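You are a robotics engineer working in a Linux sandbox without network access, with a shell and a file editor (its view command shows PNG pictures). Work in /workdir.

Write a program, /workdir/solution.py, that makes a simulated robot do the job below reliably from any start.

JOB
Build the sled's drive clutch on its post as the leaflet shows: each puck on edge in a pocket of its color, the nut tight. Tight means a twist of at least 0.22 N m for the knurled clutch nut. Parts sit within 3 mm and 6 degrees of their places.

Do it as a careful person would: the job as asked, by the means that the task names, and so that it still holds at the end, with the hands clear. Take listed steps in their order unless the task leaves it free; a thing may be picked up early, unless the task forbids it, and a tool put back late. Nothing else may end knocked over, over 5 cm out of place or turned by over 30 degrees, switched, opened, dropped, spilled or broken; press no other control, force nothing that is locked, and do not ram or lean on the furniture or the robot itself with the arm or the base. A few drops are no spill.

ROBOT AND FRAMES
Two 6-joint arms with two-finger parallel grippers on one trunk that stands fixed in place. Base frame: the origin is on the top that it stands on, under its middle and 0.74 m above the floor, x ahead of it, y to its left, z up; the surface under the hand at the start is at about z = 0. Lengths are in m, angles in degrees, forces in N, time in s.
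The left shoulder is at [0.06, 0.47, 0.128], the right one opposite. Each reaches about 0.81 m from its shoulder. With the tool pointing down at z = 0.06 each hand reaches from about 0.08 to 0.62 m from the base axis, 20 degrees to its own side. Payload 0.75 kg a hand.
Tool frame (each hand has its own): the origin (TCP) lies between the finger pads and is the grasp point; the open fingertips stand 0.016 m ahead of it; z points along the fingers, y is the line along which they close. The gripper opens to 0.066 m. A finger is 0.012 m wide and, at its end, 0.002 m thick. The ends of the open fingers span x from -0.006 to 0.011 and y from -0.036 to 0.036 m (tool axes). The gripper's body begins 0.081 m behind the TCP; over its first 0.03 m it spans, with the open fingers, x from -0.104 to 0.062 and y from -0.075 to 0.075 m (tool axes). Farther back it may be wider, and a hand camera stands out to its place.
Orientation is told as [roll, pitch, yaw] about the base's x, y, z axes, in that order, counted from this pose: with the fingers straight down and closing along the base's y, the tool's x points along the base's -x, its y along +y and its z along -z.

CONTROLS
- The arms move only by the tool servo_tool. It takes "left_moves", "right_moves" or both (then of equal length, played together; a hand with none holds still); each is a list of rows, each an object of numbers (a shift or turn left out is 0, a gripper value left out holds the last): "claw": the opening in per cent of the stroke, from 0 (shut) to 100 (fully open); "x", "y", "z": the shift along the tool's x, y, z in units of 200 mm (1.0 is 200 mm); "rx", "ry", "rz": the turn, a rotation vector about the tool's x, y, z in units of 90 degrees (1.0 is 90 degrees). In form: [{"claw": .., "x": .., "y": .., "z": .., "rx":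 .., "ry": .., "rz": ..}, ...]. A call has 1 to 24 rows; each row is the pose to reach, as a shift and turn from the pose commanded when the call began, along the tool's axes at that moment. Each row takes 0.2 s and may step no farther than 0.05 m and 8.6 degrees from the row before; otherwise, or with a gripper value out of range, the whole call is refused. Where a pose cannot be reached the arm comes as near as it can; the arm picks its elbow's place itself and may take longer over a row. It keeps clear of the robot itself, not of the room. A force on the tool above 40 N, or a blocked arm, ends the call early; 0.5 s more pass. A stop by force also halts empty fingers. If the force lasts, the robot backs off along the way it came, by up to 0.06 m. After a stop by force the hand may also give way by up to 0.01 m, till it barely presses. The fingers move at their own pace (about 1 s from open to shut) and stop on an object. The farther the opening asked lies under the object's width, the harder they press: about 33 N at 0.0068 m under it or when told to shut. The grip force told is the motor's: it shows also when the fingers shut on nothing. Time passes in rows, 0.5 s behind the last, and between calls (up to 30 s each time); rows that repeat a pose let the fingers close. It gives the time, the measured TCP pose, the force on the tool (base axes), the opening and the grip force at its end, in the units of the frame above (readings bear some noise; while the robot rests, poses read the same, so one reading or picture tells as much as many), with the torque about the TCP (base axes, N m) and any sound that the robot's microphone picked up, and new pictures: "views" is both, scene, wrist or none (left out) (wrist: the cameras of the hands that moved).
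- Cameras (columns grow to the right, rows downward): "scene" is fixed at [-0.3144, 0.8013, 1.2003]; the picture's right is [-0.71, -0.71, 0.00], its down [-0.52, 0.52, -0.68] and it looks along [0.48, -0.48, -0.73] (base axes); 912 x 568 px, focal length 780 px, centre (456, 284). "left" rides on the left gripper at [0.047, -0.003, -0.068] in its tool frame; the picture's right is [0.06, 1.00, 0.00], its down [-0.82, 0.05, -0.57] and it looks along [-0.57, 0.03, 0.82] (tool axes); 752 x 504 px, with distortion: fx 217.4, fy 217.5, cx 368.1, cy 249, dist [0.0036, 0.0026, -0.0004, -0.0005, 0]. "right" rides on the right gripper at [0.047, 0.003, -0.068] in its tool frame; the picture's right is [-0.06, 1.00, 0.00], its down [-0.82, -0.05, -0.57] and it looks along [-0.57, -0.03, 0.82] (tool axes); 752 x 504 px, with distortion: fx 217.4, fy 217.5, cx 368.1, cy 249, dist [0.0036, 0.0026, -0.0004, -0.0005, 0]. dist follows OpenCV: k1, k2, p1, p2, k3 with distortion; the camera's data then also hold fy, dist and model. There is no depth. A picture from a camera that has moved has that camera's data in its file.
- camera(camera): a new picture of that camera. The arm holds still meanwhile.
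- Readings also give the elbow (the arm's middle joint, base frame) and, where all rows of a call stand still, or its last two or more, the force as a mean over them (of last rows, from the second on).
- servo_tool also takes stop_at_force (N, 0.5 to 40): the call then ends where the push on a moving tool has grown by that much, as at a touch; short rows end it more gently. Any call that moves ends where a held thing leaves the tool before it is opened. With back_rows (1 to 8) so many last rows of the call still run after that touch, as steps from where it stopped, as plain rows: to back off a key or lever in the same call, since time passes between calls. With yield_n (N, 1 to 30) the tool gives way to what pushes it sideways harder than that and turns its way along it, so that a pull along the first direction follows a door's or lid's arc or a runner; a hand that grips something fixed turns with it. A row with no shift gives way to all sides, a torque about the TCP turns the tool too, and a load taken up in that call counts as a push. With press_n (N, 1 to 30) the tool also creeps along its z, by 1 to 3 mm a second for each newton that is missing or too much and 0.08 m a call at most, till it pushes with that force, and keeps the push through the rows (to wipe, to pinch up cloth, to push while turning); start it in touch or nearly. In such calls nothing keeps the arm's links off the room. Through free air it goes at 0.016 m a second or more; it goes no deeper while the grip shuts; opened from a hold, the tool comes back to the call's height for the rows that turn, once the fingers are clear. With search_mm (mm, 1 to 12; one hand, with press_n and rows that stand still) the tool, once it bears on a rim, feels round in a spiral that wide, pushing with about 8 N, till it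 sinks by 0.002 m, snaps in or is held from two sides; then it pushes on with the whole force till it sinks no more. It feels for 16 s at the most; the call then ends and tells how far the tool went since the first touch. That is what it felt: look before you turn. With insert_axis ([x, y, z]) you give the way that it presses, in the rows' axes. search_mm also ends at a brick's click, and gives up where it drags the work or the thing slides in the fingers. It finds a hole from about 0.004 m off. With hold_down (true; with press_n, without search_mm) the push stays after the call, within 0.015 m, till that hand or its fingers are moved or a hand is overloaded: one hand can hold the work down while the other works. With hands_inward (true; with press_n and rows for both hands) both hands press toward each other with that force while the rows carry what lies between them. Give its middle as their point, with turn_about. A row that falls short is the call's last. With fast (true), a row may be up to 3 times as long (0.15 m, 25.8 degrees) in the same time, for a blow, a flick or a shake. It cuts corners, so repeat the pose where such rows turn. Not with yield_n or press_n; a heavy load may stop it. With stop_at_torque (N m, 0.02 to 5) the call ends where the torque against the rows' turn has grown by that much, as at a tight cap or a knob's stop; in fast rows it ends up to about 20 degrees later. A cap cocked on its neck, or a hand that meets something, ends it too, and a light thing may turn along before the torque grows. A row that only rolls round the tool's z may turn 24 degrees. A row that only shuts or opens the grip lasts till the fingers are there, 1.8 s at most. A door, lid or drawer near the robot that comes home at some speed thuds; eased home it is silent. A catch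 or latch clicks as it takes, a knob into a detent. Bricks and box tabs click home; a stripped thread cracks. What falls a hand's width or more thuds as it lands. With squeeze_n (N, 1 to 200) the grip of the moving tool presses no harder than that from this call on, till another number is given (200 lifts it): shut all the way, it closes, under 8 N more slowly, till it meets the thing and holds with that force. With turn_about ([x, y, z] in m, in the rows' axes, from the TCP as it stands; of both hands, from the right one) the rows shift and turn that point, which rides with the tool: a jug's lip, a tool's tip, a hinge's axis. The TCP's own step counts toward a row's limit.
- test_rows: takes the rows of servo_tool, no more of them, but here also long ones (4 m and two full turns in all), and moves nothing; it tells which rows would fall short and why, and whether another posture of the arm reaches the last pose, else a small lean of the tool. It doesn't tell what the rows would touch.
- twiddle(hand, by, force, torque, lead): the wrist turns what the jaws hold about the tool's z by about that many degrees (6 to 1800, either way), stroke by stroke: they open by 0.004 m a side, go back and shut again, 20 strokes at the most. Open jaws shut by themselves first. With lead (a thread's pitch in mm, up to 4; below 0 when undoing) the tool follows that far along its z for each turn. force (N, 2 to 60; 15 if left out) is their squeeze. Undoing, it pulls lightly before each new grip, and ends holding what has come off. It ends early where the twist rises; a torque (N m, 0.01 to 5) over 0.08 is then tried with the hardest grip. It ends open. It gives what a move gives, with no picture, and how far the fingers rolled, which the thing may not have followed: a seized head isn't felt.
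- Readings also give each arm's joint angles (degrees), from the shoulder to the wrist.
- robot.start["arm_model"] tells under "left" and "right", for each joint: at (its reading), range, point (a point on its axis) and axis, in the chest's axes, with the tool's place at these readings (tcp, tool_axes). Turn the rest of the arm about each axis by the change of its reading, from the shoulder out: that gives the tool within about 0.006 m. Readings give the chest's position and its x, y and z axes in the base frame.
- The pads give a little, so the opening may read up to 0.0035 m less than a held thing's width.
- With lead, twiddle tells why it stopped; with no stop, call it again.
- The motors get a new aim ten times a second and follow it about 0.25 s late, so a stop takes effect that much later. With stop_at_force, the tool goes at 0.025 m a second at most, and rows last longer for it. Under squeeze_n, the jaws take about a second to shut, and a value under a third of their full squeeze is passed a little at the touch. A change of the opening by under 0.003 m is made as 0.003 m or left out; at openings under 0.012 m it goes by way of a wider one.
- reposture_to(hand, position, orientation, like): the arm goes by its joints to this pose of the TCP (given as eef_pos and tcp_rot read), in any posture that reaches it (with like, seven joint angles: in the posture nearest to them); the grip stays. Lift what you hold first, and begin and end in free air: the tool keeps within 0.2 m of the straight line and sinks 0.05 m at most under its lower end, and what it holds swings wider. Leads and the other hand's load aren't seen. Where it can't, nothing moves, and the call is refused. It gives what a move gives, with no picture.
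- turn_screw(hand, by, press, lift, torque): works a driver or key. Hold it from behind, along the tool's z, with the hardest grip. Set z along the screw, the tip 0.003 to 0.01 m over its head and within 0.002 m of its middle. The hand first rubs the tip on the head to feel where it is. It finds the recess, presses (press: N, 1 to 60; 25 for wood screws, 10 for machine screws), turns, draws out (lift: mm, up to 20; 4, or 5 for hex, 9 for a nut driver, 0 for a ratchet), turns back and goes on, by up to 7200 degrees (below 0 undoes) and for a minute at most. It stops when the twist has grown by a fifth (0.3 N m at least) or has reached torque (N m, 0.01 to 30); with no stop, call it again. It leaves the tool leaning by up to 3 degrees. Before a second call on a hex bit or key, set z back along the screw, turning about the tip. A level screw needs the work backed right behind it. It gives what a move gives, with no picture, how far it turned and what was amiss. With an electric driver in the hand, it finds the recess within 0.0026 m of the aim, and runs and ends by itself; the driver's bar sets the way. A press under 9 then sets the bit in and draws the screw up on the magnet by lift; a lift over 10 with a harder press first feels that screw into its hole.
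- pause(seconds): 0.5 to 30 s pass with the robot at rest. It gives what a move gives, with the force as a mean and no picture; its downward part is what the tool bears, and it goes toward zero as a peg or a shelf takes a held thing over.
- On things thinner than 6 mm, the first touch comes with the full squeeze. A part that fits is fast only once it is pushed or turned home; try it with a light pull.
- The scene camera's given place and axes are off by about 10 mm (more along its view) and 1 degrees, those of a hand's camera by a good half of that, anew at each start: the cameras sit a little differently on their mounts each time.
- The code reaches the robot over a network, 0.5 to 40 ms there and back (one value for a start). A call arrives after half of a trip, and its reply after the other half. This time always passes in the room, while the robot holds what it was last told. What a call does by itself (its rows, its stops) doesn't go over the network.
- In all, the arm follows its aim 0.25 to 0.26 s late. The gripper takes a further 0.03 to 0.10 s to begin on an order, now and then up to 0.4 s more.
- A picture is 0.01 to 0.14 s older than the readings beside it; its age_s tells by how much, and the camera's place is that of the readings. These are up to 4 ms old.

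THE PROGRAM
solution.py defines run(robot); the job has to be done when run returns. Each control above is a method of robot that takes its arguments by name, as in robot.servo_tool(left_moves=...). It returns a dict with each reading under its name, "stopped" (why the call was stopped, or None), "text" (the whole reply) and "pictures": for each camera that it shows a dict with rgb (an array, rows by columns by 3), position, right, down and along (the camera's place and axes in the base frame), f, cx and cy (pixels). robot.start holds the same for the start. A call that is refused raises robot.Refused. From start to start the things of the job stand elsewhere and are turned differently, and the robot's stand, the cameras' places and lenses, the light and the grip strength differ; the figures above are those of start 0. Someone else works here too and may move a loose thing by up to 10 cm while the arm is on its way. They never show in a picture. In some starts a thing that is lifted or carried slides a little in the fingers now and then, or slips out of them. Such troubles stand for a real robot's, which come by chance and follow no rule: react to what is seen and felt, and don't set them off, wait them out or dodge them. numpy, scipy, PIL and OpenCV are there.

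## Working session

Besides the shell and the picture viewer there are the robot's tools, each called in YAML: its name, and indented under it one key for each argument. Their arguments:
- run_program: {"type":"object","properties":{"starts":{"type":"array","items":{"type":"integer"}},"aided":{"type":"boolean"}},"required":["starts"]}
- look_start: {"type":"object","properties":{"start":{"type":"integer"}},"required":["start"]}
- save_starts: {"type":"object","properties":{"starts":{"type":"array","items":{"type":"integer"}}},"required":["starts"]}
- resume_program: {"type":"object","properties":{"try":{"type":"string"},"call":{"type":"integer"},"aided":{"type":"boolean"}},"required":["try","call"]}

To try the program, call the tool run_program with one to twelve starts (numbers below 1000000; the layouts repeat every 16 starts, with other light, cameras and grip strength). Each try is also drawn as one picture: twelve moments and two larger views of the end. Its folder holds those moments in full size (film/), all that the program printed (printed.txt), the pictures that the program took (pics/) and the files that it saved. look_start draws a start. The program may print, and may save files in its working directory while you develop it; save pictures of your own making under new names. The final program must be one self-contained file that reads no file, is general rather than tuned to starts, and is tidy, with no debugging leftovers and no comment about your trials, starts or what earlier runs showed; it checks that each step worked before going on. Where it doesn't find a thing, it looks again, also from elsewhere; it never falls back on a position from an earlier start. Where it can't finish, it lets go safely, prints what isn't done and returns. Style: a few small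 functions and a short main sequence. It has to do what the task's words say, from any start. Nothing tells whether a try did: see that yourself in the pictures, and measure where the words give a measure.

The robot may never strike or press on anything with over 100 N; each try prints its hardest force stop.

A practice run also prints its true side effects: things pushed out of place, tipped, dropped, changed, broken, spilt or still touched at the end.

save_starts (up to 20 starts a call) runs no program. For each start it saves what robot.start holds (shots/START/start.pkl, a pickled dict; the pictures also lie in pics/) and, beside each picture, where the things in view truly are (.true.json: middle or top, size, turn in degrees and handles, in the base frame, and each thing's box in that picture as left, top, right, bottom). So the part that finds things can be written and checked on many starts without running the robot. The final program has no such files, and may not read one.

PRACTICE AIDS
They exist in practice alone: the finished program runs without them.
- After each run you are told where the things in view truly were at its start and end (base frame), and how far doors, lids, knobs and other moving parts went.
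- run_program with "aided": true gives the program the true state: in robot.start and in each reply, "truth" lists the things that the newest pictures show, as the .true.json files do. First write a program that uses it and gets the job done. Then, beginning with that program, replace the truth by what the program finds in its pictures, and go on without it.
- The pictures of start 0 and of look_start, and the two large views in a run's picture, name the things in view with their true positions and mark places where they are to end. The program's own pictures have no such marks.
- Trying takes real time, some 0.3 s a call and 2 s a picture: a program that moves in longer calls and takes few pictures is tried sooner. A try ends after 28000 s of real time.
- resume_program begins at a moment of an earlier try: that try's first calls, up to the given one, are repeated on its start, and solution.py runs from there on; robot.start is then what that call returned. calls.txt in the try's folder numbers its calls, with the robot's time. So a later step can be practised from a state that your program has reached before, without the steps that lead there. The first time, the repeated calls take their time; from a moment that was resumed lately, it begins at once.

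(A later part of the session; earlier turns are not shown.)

View /workdir/v/a.png

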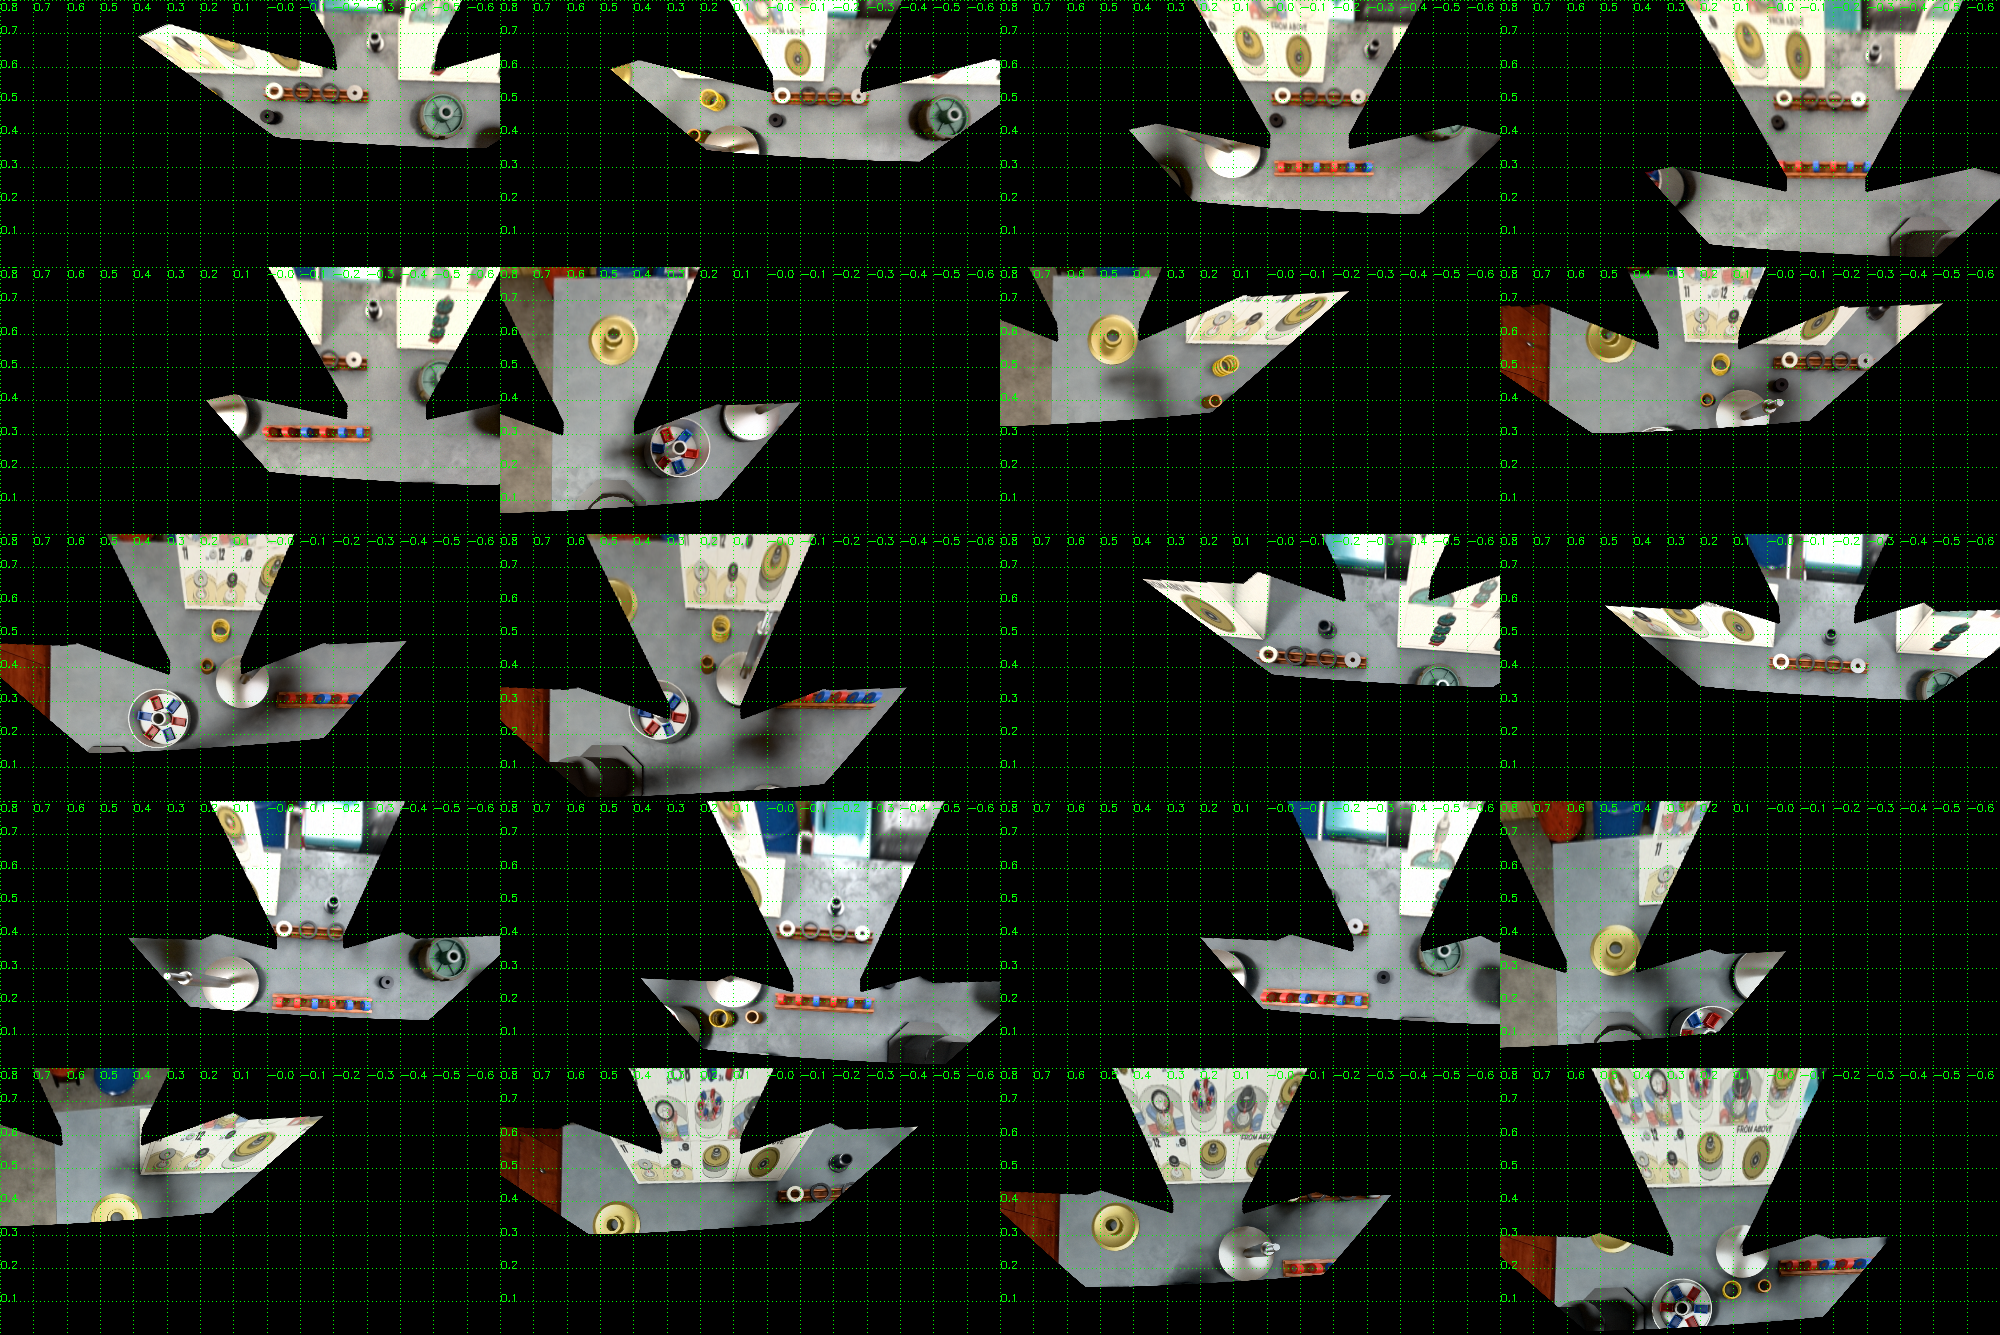

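```bash
cd /workdir; ls dev dev/src; cat dev/src/10_parts.py
```

```text
dev:
base0.py
build.sh
cal1.pkl
cal1.py
cal2.pkl
cal2.py
cal3.py
dims.py
dims2.py
exp1.py
exp2.py
exp3.py
exp4.py
fing.py
fing2.py
fingV.pkl
grip.py
kin0.py
layouts.py
mont.py
o.pkl
off.py
refine.py
src
t1.py
t2.py
t3.py
t4.py
t5.py
t6.py
t7.py
vis0.py
wrap.py

dev/src:
10_parts.py
20_view.py
30_arm.py
"""Builds the sled's drive clutch on its post, in the order of the leaflet.

Every part is a solid of revolution, so it is found and measured by fitting its outline to the edges in a
hand camera's picture. The same fits correct the arms' readings. The left hand does the building; the
right hand brings over what lies beyond the left one's reach.
Poses are 4 x 4 matrices in the base frame. A hand's pose is that of the point between its fingertips,
a part's pose that of the middle of its underside, with z along its axis.
"""
import cv2
import numpy as np
from scipy.optimize import least_squares
from scipy.spatial.transform import Rotation

MM = 0.001
DEG = np.pi / 180
UP = np.array([0.0, 0.0, 1.0])
norm, inv = np.linalg.norm, np.linalg.inv


class Trouble(Exception):
    """A step that could not be done."""


def pose(position=(0, 0, 0), turn=(0, 0, 0)):
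    matrix = np.eye(4)
    matrix[:3, :3] = cv2.Rodrigues(np.array(turn, float))[0]
    matrix[:3, 3] = position
    return matrix


def carry(matrix, points):
    return np.asarray(points) @ matrix[:3, :3].T + matrix[:3, 3]


def turn_of(matrix):
    return Rotation.from_matrix(matrix[:3, :3]).as_rotvec()


def raised(matrix, height):
    return pose(UP * height) @ matrix


def angle_between(a, b):
    return np.arctan2(norm(np.cross(a, b)), np.dot(a, b))


def circle(radius, height, angles):
    return np.stack(np.broadcast_arrays(radius * np.cos(angles), radius * np.sin(angles), height), -1)


# ---------------------------------------------------------------- the parts

class Part:
    """A solid of revolution. Its profile lists (radius, height) in mm: outward, up, then inward."""

    def __init__(self, name, colour, profile, face, grip=None):
        self.name, self.colour = name, colour
        self.profile = np.array(profile, float) * MM
        self.radius, self.height = self.profile.max(0)
        self.face = np.array(face, float) * MM    # inner radius, outer radius and height of its telling face
        self.width, self.depth = np.array(grip or (0, 0)) * MM   # of the grip; depth is from the top
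        solid = np.zeros((640, 320), np.uint8)
        cv2.fillPoly(solid, [np.round(self.profile / MM * 4).astype(np.int32) + 2], 1)
        solid[:, :2] = solid[:, 2:3]
        self.solid = cv2.erode(solid, np.ones((3, 3), np.uint8)) > 0

    def hides(self, points, eye):
        """Which of these points (in its own frame) the part hides from the eye."""
        way = (eye - points) / norm(eye - points, axis=1, keepdims=True)
        reach = np.hypot(2 * self.radius, self.height) + max(0.0, -points[:, 2].min())
        ray = points[:, None] + way[:, None] * np.linspace(0.8 * MM, reach, 90)[:, None]
        row = np.clip(ray[..., 2] * 4 / MM + 2.5, 0, 639).astype(int)
        column = np.clip(np.hypot(ray[..., 0], ray[..., 1]) * 4 / MM + 2.5, 0, 319).astype(int)
        return self.solid[row, column].any(1)

    def outline(self, eye):
        """Points and directions of the rims and flanks that the eye sees, all in the part's frame."""
        points, ways = [], []
        bearing, distance = np.arctan2(eye[1], eye[0]), np.hypot(eye[0], eye[1])
        for (r, h), (r_next, h_next) in zip(self.profile, np.roll(self.profile, -1, 0)):
            if r > 0:
                angles = np.linspace(0, 2 * np.pi, int(20 + r / MM), endpoint=False)
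                points.append(circle(r, h, angles))
                ways.append(circle(1, 0, angles + np.pi / 2))
            if r == r_next and h_next - h > 6 * MM and distance > r > 0:
                for side in (-1, 1):
                    heights = np.linspace(h, h_next, int(6 + (h_next - h) / MM / 4))[1:-1]
                    points.append(circle(r, heights, bearing + side * np.arccos(r / distance)))
                    ways.append(np.tile(UP, (len(heights), 1)))
        points, ways = np.vstack(points), np.vstack(ways)
        seen = ~self.hides(points, eye)
        return points[seen], ways[seen]


def tube(bore, radius, low, high):
    return [(bore, low), (radius, low), (radius, high), (bore, high)]


POST = Part("post", "steel", [(0, 22.6), (75, 22.6), (12.5, 35.5), (12.5, 129.7), (10.5, 131.8), (5.6, 131.8),
                              (5.6, 152), (5, 153), (0, 153)], (25, 75, 22.6))
BUSHING = Part("bronze bushing", "bronze", [(13, 0), (18, 0), (18, 22), (13.8, 22)], (13.8, 18, 22), (36, 10))
WHITE_WASHER = Part("white thrust washer", "white", tube(12.9, 22, 0.7, 3.3), (12.9, 22, 3.3), (44, 6))
SHEAVE = Part("sliding sheave", "steel", [(13, 0), (20, 0), (75, 12), (75, 52), (72.3, 52), (72.3, 17), (19, 17),
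                                         (19, 49), (17.7, 51), (14, 51)], (72, 75, 52), (38, 18))
SEAT = Part("black spring seat", "black", tube(20, 27, 0.7, 3.3), (20, 27, 3.3), (54, 6))
SPRING = Part("yellow clutch spring", "yellow", tube(21.5, 25.5, 1.5, 22.5), (21.5, 25.5, 22.5), (51, 11))
RED_PUCK = Part("red clutch puck", "red", tube(0, 14, 0, 16), (7, 14, 16), (16, 12))
BLUE_PUCK = Part("blue clutch puck", "blue", tube(0, 14, 0, 16), (7, 14, 16), (16, 12))
COLLAR = Part("stepped steel collar", "dark steel", [(13, 0), (26, 0), (26, 3.6), (17, 3.6), (17, 17.3), (15.8, 18.5),
                                                    (13, 18.5)], (17, 26, 3.6), (34, 10))
COVER = Part("clutch cover", "yellow", [(18, 0), (75, 0), (75, 2.4), (64.4, 4.2), (26, 4), (26, 15.5), (17.8, 15.5)],
             (26, 75, 2.4), (52, 9))
STEEL_WASHER = Part("steel clutch washer", "steel", tube(6.8, 22, 0.7, 3.3), (6.8, 22, 3.3), (44, 6))
NUT = Part("knurled clutch nut", "black", tube(6.3, 18.8, 0, 16), (6.3, 18.8, 16), (38, 10))
PUCKS = (RED_PUCK, BLUE_PUCK)
```

```bash
cd /workdir; cat dev/src/20_view.py; cat dev/src/30_arm.py
```

```text
# ---------------------------------------------------------------- seeing

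FINGER = np.array([(11.3, 18.4, -36), (5.1, 0, 0), (-5.1, 0, 0), (-18.7, 3.75, -36)]) * MM   # outline of a tip
FINGER_ROOT = np.array([(-33, 7.7, -74), (-33, 90, -74), (24, 90, -62), (27, 6, -62), (15, 6, -50)]) * MM


def finger_points(points, opening, side):
    return (points + (0, opening / 2, 0)) * (1, side, 1)


class View:
    """A hand camera's picture, with the place from which it was taken."""

    def __init__(self, picture, camera, hand, opening):
        self.camera, self.hand, self.opening = camera, hand, opening
        self.focal = np.array([picture["f"], picture.get("fy", picture["f"])])
        self.centre = np.array([picture["cx"], picture["cy"]])
        self.dist = np.array(picture.get("dist", np.zeros(5)), float)
        self.image = cv2.GaussianBlur(np.float32(picture["rgb"]), (0, 0), 0.7)
        light = cv2.GaussianBlur(self.image.mean(2), (0, 0), 1.5)[..., None] + 30
        self.slopes = [cv2.Sobel(self.image, -1, *order, ksize=1) / 2 for order in ((1, 0), (0, 1))]
        self.light = light
        self.clear = np.zeros(self.image.shape[:2], np.float32)
        self.clear[3:-3, 3:-3] = 1

    def mask_fingers(self):
        for side in (-1, 1):
            tip = finger_points(FINGER, self.opening, side)
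            root = finger_points(FINGER_ROOT, self.opening, side)
            for corners in (np.vstack([tip, root[:1], tip[1] + 1.8 * (tip[0] - tip[1])]), root):
                hull = cv2.convexHull(np.int32(self.project(carry(self.hand, corners))))
                cv2.fillPoly(self.clear, [hull], 0)
                cv2.polylines(self.clear, [hull], True, 0, 5)

    @property
    def eye(self):
        return self.camera[:3, 3]

    def project(self, points):
        local = (points - self.eye) @ self.camera[:3, :3]
        depth = np.maximum(local[..., 2], 1e-3)
        x, y = np.clip(local[..., 0] / depth, -4, 4), np.clip(local[..., 1] / depth, -4, 4)
        k1, k2, p1, p2, k3 = self.dist
        r2 = np.minimum(x * x + y * y, 6)
        grow = 1 + r2 * (k1 + r2 * (k2 + r2 * k3))
        bent = [x * grow + 2 * p1 * x * y + p2 * (r2 + 2 * x * x), y * grow + p1 * (r2 + 2 * y * y) + 2 * p2 * x * y]
        return np.stack(bent, -1) * self.focal + self.centre

    def normals(self, points, ways):
        """Where edges show in the picture, and the directions across them."""
        pixels = self.project(points)
        along = self.project(points + 1e-4 * ways) - pixels
        return pixels, along[..., ::-1] * (1, -1) / (norm(along, axis=-1, keepdims=True) + 1e-12)

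    def edge_strength(self, pixels, normals):
        """The step in colour across each normal, and the same as a share of the brightness."""
        gx, gy = (sample(slope, pixels) for slope in self.slopes)
        nx, ny = normals[..., :1], normals[..., 1:]
        across, along = norm(gx * nx + gy * ny, axis=-1), norm(gx * ny - gy * nx, axis=-1)
        return across, np.maximum(across - along, 0) / np.maximum(sample(self.light, pixels), 30)

    def find_edges(self, points, ways, reach):
        """For each model edge, the likeliest picture edge within reach (pixels), and how clear it is."""
        pixels, normals = self.normals(points, ways)
        steps = np.linspace(-reach, reach, int(8 * reach) + 1)
        trail = pixels[:, None] + steps[:, None] * normals[:, None]
        step, share = self.edge_strength(trail, normals[:, None])
        peak = np.zeros(step.shape, bool)
        peak[:, 1:-1] = (step[:, 1:-1] >= step[:, :-2]) & (step[:, 1:-1] > step[:, 2:])
        clearness = peak * share ** 2 / (share ** 2 + 0.04 ** 2) * (sample(self.clear, trail) > 0.99)
        best = (clearness * share ** 0.3 * np.exp(-0.7 * (steps / reach) ** 2)).argmax(1)
        rows = np.arange(len(points))
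        around = np.stack([step[rows, np.clip(best + k, 0, len(steps) - 1)] for k in (-3, 0, 3)])
        bend = np.minimum(around[0] - 2 * around[1] + around[2], -1e-3)
        shift = steps[best] + np.clip(0.375 * (around[0] - around[2]) / bend, -0.5, 0.5)
        found = pixels + shift[:, None] * normals
        ahead, behind = (sample(self.image, found + k * normals).mean(1) for k in (2, -2))
        glare = 0.3 * (ahead - behind) / (ahead + behind + 10)     # the bright side of an edge bleeds outward
        return found + glare[:, None] * normals, normals, clearness[rows, best]


def sample(image, pixels):
    flat = np.float32(pixels).reshape(len(pixels), -1, 2)
    values = cv2.remap(image, flat[..., 0], flat[..., 1], cv2.INTER_LINEAR)
    return values.reshape(pixels.shape[:-1] + values.shape[2:])


def visible_edges(view, outline, place, covers=()):
    """The outline's edges (own frame) that neither the fingers nor the covering (part, pose) pairs hide."""
    points, ways = outline(carry(inv(place), view.eye))
    seen = sample(view.clear, view.project(carry(place, points))) > 0.99
    for part, where in covers:
        if len(points):
            seen &= ~part.hides(carry(inv(where) @ place, points), carry(inv(where), view.eye))
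    return points[seen], ways[seen]


def fit(view, outline, guess, spread, reaches=(4, 2.5, 1.5, 1.5), covers=(), start=None, pivot=(0, 0, 0)):
    """Moves an outline from the guess onto the picture's edges; gives its pose and the share that matches.

    spread tells how far the guess may be off: three shifts and three turns about the pivot, in its own axes.
    """
    to_pivot = pose(pivot)
    offset = inv(guess @ to_pivot) @ (guess if start is None else start) @ to_pivot
    state, spread = np.r_[offset[:3, 3], turn_of(offset)], np.array(spread, float)

    def placed(x):
        return guess @ to_pivot @ pose(x[:3], x[3:]) @ inv(to_pivot)

    for reach in reaches:
        points, ways = visible_edges(view, outline, placed(state), covers)
        if len(points) < 12:
            return placed(state), 0.0
        found, normals, weight = view.find_edges(carry(placed(state), points), ways @ placed(state)[:3, :3].T, reach)

        def gaps(x):
            return ((view.project(carry(placed(x), points)) - found) * normals).sum(1)

        gap = gaps(state)
        slope = np.stack([(gaps(state + 1e-5 * unit) - gap) / 1e-5 for unit in np.eye(6)], 1)
        change = np.zeros(6)
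        for _ in range(5):
            trust = weight / (1 + ((gap + slope @ change) / (0.3 * reach)) ** 2) * 200 / len(points)
            change = -np.linalg.solve(slope.T * trust @ slope + np.diag(spread ** -2),
                                      slope.T * trust @ gap + state / spread ** 2)
        state = state + change
    return placed(state), float(np.mean(weight * np.exp(-(gaps(state) / 0.9) ** 2)))


def best_shift(view, outline, place, shifts, covers=()):
    """The pose, among these shifts of it (base axes), whose outline meets the most edges, and how many."""
    points, ways = visible_edges(view, outline, place, covers)
    if len(points) < 12:
        return place, 0.0
    keep = slice(None, None, 1 + len(points) // 130)
    points, ways = carry(place, points[keep]), ways[keep] @ place[:3, :3].T
    pixels = view.project(points + shifts[:, None])
    share = view.edge_strength(pixels, view.normals(points, ways)[1])[1]
    score = (share / (share + 0.05) * sample(view.clear, pixels)).mean(1)
    return pose(shifts[score.argmax()]) @ place, score.max()


def grid(*axes):
    """All points of a grid; each axis is given as (half its length, its step)."""
    ticks = [step * np.arange(-round(half / step), round(half / step) + 1) for half, step in axes]
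    return np.stack(np.meshgrid(*ticks, indexing="ij"), -1).reshape(-1, len(axes))


def finger_outline(opening):
    shares = np.linspace(0.08, 0.92, 14)[:, None]
    points, ways = [], []
    for side in (-1, 1):
        corners = finger_points(FINGER, opening, side)
        for a, b, at in zip(corners, corners[1:], (shares, shares[2:-2], shares)):
            points.append(a + at * (b - a))
            ways.append(np.tile(b - a, (len(at), 1)) / norm(b - a))
    return lambda eye: (np.vstack(points), np.vstack(ways))


# ---------------------------------------------------------------- the arms

UPPER_ARM, FOREARM, WRIST_TO_TCP = 0.3059, 0.3000, 0.1997
TIPS = pose((3 * MM, 0, 16 * MM))            # the fingertips in the tool frame
DOWN = np.diag([-1.0, 1.0, -1.0, 1.0])       # the tool pointing down
LOWEST = np.array([-170, -85, 14, -165, 25, -168]) * DEG
HIGHEST = np.array([170, 79, 160, 165, 123, 168]) * DEG
FULL_OPENING = 0.066


def about(axis, angle):
    return pose(turn=np.eye(3)[axis] * angle)


def hand_pose(position, yaw, lean=0.0):
    """Fingers down, turned by the yaw; with lean they point away from the camera's side."""
    return pose(position) @ about(2, yaw) @ about(1, -lean) @ DOWN


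class Arm:
    """One arm. Joints: bearing, upper arm from upright, elbow, forearm roll, wrist pitch, wrist roll."""

    def __init__(self, robot, side):
        self.robot, self.side = robot, side
        self.shoulder = np.array([0.06, 0.47 if side == "left" else -0.47, 0.128])
        self.error = np.zeros(8)       # six joint offsets and two sags, which the readings lack
        self.sightings = []            # what calibrate() goes by
        self.read(robot.start)
        picture = robot.start["pictures"][side]
        camera = pose(picture["position"])
        camera[:3, :3] = Rotation.from_matrix(np.c_[picture["right"], picture["down"], picture["along"]]).as_matrix()
        self.mount = inv(self.forward(self.joints) @ TIPS) @ camera
        self.bias = np.zeros(6)        # what the commands need beyond friction, as with a load
        self.reset()

    def read(self, reply):
        tool = pose(reply[self.side + "_eef_pos"])
        tool[:3, :3] = Rotation.from_euler("xyz", reply[self.side + "_tcp_rot"], degrees=True).as_matrix()
        self.joints = self.inverse(tool @ DOWN)
        self.opening = reply[self.side + "_opening"]
        self.reply = reply

    def forward(self, q):
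        elbow = pose(self.shoulder) @ about(2, q[0]) @ about(1, q[1]) @ pose(UP * UPPER_ARM)
        wrist = elbow @ about(1, q[2]) @ pose(UP * FOREARM)
        return wrist @ about(2, q[3]) @ about(1, q[4]) @ about(2, q[5]) @ pose(UP * WRIST_TO_TCP)

    def inverse(self, tool):
        """The joints for a tool pose; beyond reach, the elbow comes out straight."""
        x, y, z = carry(tool, -UP * WRIST_TO_TCP) - self.shoulder
        elbow = np.arccos(np.clip((x * x + y * y + z * z - UPPER_ARM ** 2 - FOREARM ** 2)
                                  / (2 * UPPER_ARM * FOREARM), -1, 1))
        bearing = np.arctan2(y, x)
        upper = np.arctan2(np.hypot(x, y), z) - np.arctan2(FOREARM * np.sin(elbow), UPPER_ARM + FOREARM * np.cos(elbow))
        wrist = (about(1, -upper - elbow) @ about(2, -bearing) @ tool)[:3, :3]
        return np.array([bearing, upper, elbow, np.arctan2(wrist[1, 2], wrist[0, 2]),
                         np.arccos(np.clip(wrist[2, 2], -1, 1)), np.arctan2(wrist[2, 1], -wrist[2, 0])])

    @staticmethod
    def levers(q):
        """How hard the arm's weight turns the shoulder and the elbow."""
        return 1.5 * np.sin(q[1]) + np.sin(q[1] + q[2]), np.sin(q[1] + q[2])

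    def friction(self, q):
        """The middle and half the width of the band in which a command doesn't move each joint."""
        half = np.array([0.2, 0.25 + 0.42 * abs(self.levers(q)[0]), 0.38, 0.1, 0.2, 0.17]) * DEG
        return half * (0, -1, -1, 0, 0, 0), half

    def bend(self, q, error):
        return error[:6] + np.r_[0, error[6:] * self.levers(q), 0, 0, 0]

    def hand_at(self, q, error=None):
        return self.forward(q + self.bend(q, self.error if error is None else error)) @ TIPS

    @property
    def hand(self):
        return self.hand_at(self.joints)

    def joints_for(self, hand):
        true = self.inverse(hand @ inv(TIPS))
        return true - self.bend(true - self.bend(true, self.error), self.error)

    def reaches(self, hand):
        q = self.joints_for(hand)
        return bool(np.all(q > LOWEST) and np.all(q < HIGHEST) and self.inverse(hand @ inv(TIPS))[2] > 0)

    def within_reach(self, hand):
        """The pose, drawn toward the shoulder if the arm would have to stretch for it."""
        x, y, z = carry(hand @ inv(TIPS), -UP * WRIST_TO_TCP) - self.shoulder
        elbow = LOWEST[2] + self.error[2] + self.error[7]
        limit = np.sqrt(UPPER_ARM ** 2 + FOREARM ** 2 + 2 * UPPER_ARM * FOREARM * np.cos(elbow) - z * z)
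        return pose(np.array([x, y, 0]) * min(0, limit / np.hypot(x, y) - 1)) @ hand

    def reset(self):
        """In free air: gives the motors a known aim again, since rows count from the last one."""
        self.command = self.joints + self.friction(self.joints)[0] + self.bias
        tool = self.forward(self.command)
        turn = Rotation.from_matrix((tool @ DOWN)[:3, :3]).as_euler("xyz", degrees=True)
        self.read(self.robot.reposture_to(hand=self.side, position=tool[:3, 3].tolist(), orientation=turn.tolist(),
                                          like=self.reply[self.side + "_joint angles"]))

    def send(self, commands, claw=None, **options):
        """Plays joint commands as rows; tells whether all of them ran."""
        for first in range(0, len(commands), 24):
            origin, rows = inv(self.forward(self.command)), []
            for self.command in commands[first:first + 24]:
                step = origin @ self.forward(self.command)
                values = np.r_[step[:3, 3] / 0.2, turn_of(step) / (90 * DEG)]
                rows.append(dict(zip(("x", "y", "z", "rx", "ry", "rz"), values.tolist())))
                if claw is not None:
                    rows[-1]["claw"] = float(np.clip(100 * claw / FULL_OPENING, 0, 100))
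            self.read(self.robot.servo_tool(**{self.side + "_moves": rows}, **options))
            if self.reply["stopped"] or "out of reach" in self.reply["text"]:
                self.command = self.joints + self.friction(self.joints)[0] + self.bias
                return False
        return True

    def follow(self, path, claw=None, touching=False):
        """Takes the joints along a path, leading each by its friction, and learns from what they miss."""
        commands, last, way = [], self.joints, np.zeros(6)
        for q in path:
            moving = abs(q - last) > 0.05 * DEG
            way, last = np.where(moving, np.sign(q - last), way), np.where(moving, q, last)
            middle, half = self.friction(q)
            commands.append(q + middle + way * half + self.bias)
        if self.send(commands + [commands[-1]] * 2 + [q + middle + self.bias], claw) and not touching:
            self.bias = self.bias + 0.6 * abs(way) * (q - self.joints)

    def line(self, start, goal, step):
        """Joints along the straight way between two poses; the hand turns the way its wrist can."""
        q_start, q_goal = self.joints_for(start), self.joints_for(goal)
        yaw = (q_goal - q_start) @ (1, 0, 0, 0, 0, -1)
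        rest = turn_of(inv(start) @ about(2, -yaw) @ goal)
        count = int(max(norm(goal[:3, 3] - start[:3, 3]) / step, (abs(yaw) + norm(rest)) / (6 * DEG))) + 1
        path = []
        for share in np.arange(1, count + 1) / count:
            hand = about(2, share * yaw) @ start @ pose(turn=share * rest)
            hand[:3, 3] = start[:3, 3] + share * (goal[:3, 3] - start[:3, 3])
            path.append(self.joints_for(self.within_reach(hand)))
        return path

    def move(self, *goals, step=0.022, claw=None, touching=False):
        starts = (self.hand,) + goals
        self.follow([q for a, b in zip(starts, goals) for q in self.line(a, b, step)], claw, touching)

    def settle(self, goal, tolerance=0.9 * MM, tries=4):
        """Comes down onto the goal until the fingertips end close to it: the joints stick in smaller steps."""
        for _ in range(tries):
            miss = goal[:3, 3] - self.hand[:3, 3]
            if norm(miss * (1, 1, 0.4)) < tolerance:
                return
            self.move(raised(goal, 6 * MM), goal, step=4 * MM)

    def set_jaws(self, opening):
        self.send([self.command] * 3, opening)

    def picture(self):
        return self.robot.camera(camera=self.side)["pictures"][self.side]

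    def view_of(self, picture, joints):
        hand = self.hand_at(joints)
        view = View(picture, hand @ self.mount, hand, self.opening)
        view.mask_fingers()
        view.joints = joints
        return view

    def look(self):
        return self.view_of(self.picture(), self.joints)

    def find_mount(self, pictures):
        """Finds how the camera sits on the hand: in the mean of several pictures only the fingers are sharp."""
        mean = dict(pictures[0], rgb=np.mean([picture["rgb"] for picture in pictures], 0))
        view, outline = View(mean, self.mount, np.eye(4), self.opening), finger_outline(self.opening)
        shifts = grid((12 * MM, 0.8 * MM), (12 * MM, 0.8 * MM), (24 * MM, 2 * MM)) @ self.mount[:3, :3].T
        start = best_shift(view, outline, np.eye(4), shifts)[0]
        hand, match = fit(view, outline, np.eye(4), [0.01] * 3 + [0.3 * DEG] * 3, start=start)
        if match < 0.4:
            raise Trouble(f"the {self.side} camera doesn't show the fingers")
        self.mount = inv(hand) @ self.mount

    def note(self, view, part, place, height, landmark=None):
        """Keeps a sighting of a part that is known to stand level at this height, for calibrate()."""
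        middle = place @ pose(UP * part.face[2])
        distance = norm(middle[:3, 3] - view.eye)
        spread = 0.5 * MM + 0.3 * distance ** 2 / view.focal[0] / part.radius
        self.sightings.append((view.joints, inv(view.hand) @ middle, height + part.face[2], spread,
                               part.radius > 0.05, landmark))

    def calibrate(self):
        """Finds the joint errors by which sighted parts stand level, at their heights, and stay in one place."""
        def misfit(error):
            rows, landmarks = [error / (np.array([1, 1.5, 1.5, 1.5, 1.5, 1.5, 0.7, 0.7]) * DEG)], {}
            for joints, seen, height, spread, wide, landmark in self.sightings:
                place = self.hand_at(joints, error) @ seen
                rows.append(np.r_[(place[2, 3] - height) / spread, wide * place[:2, 2] / (spread * 8)])
                if landmark:
                    landmarks.setdefault(landmark, []).append((*place[:2, 3], 1 / spread))
            for places in map(np.array, landmarks.values()):
                middle = np.average(places[:, :2], 0, places[:, 2] ** 2)
                rows.append(((places[:, :2] - middle) * places[:, 2:]).ravel())
            return np.concatenate(rows)
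        self.error = least_squares(misfit, self.error, loss="soft_l1", x_scale=DEG, max_nfev=25).x
```

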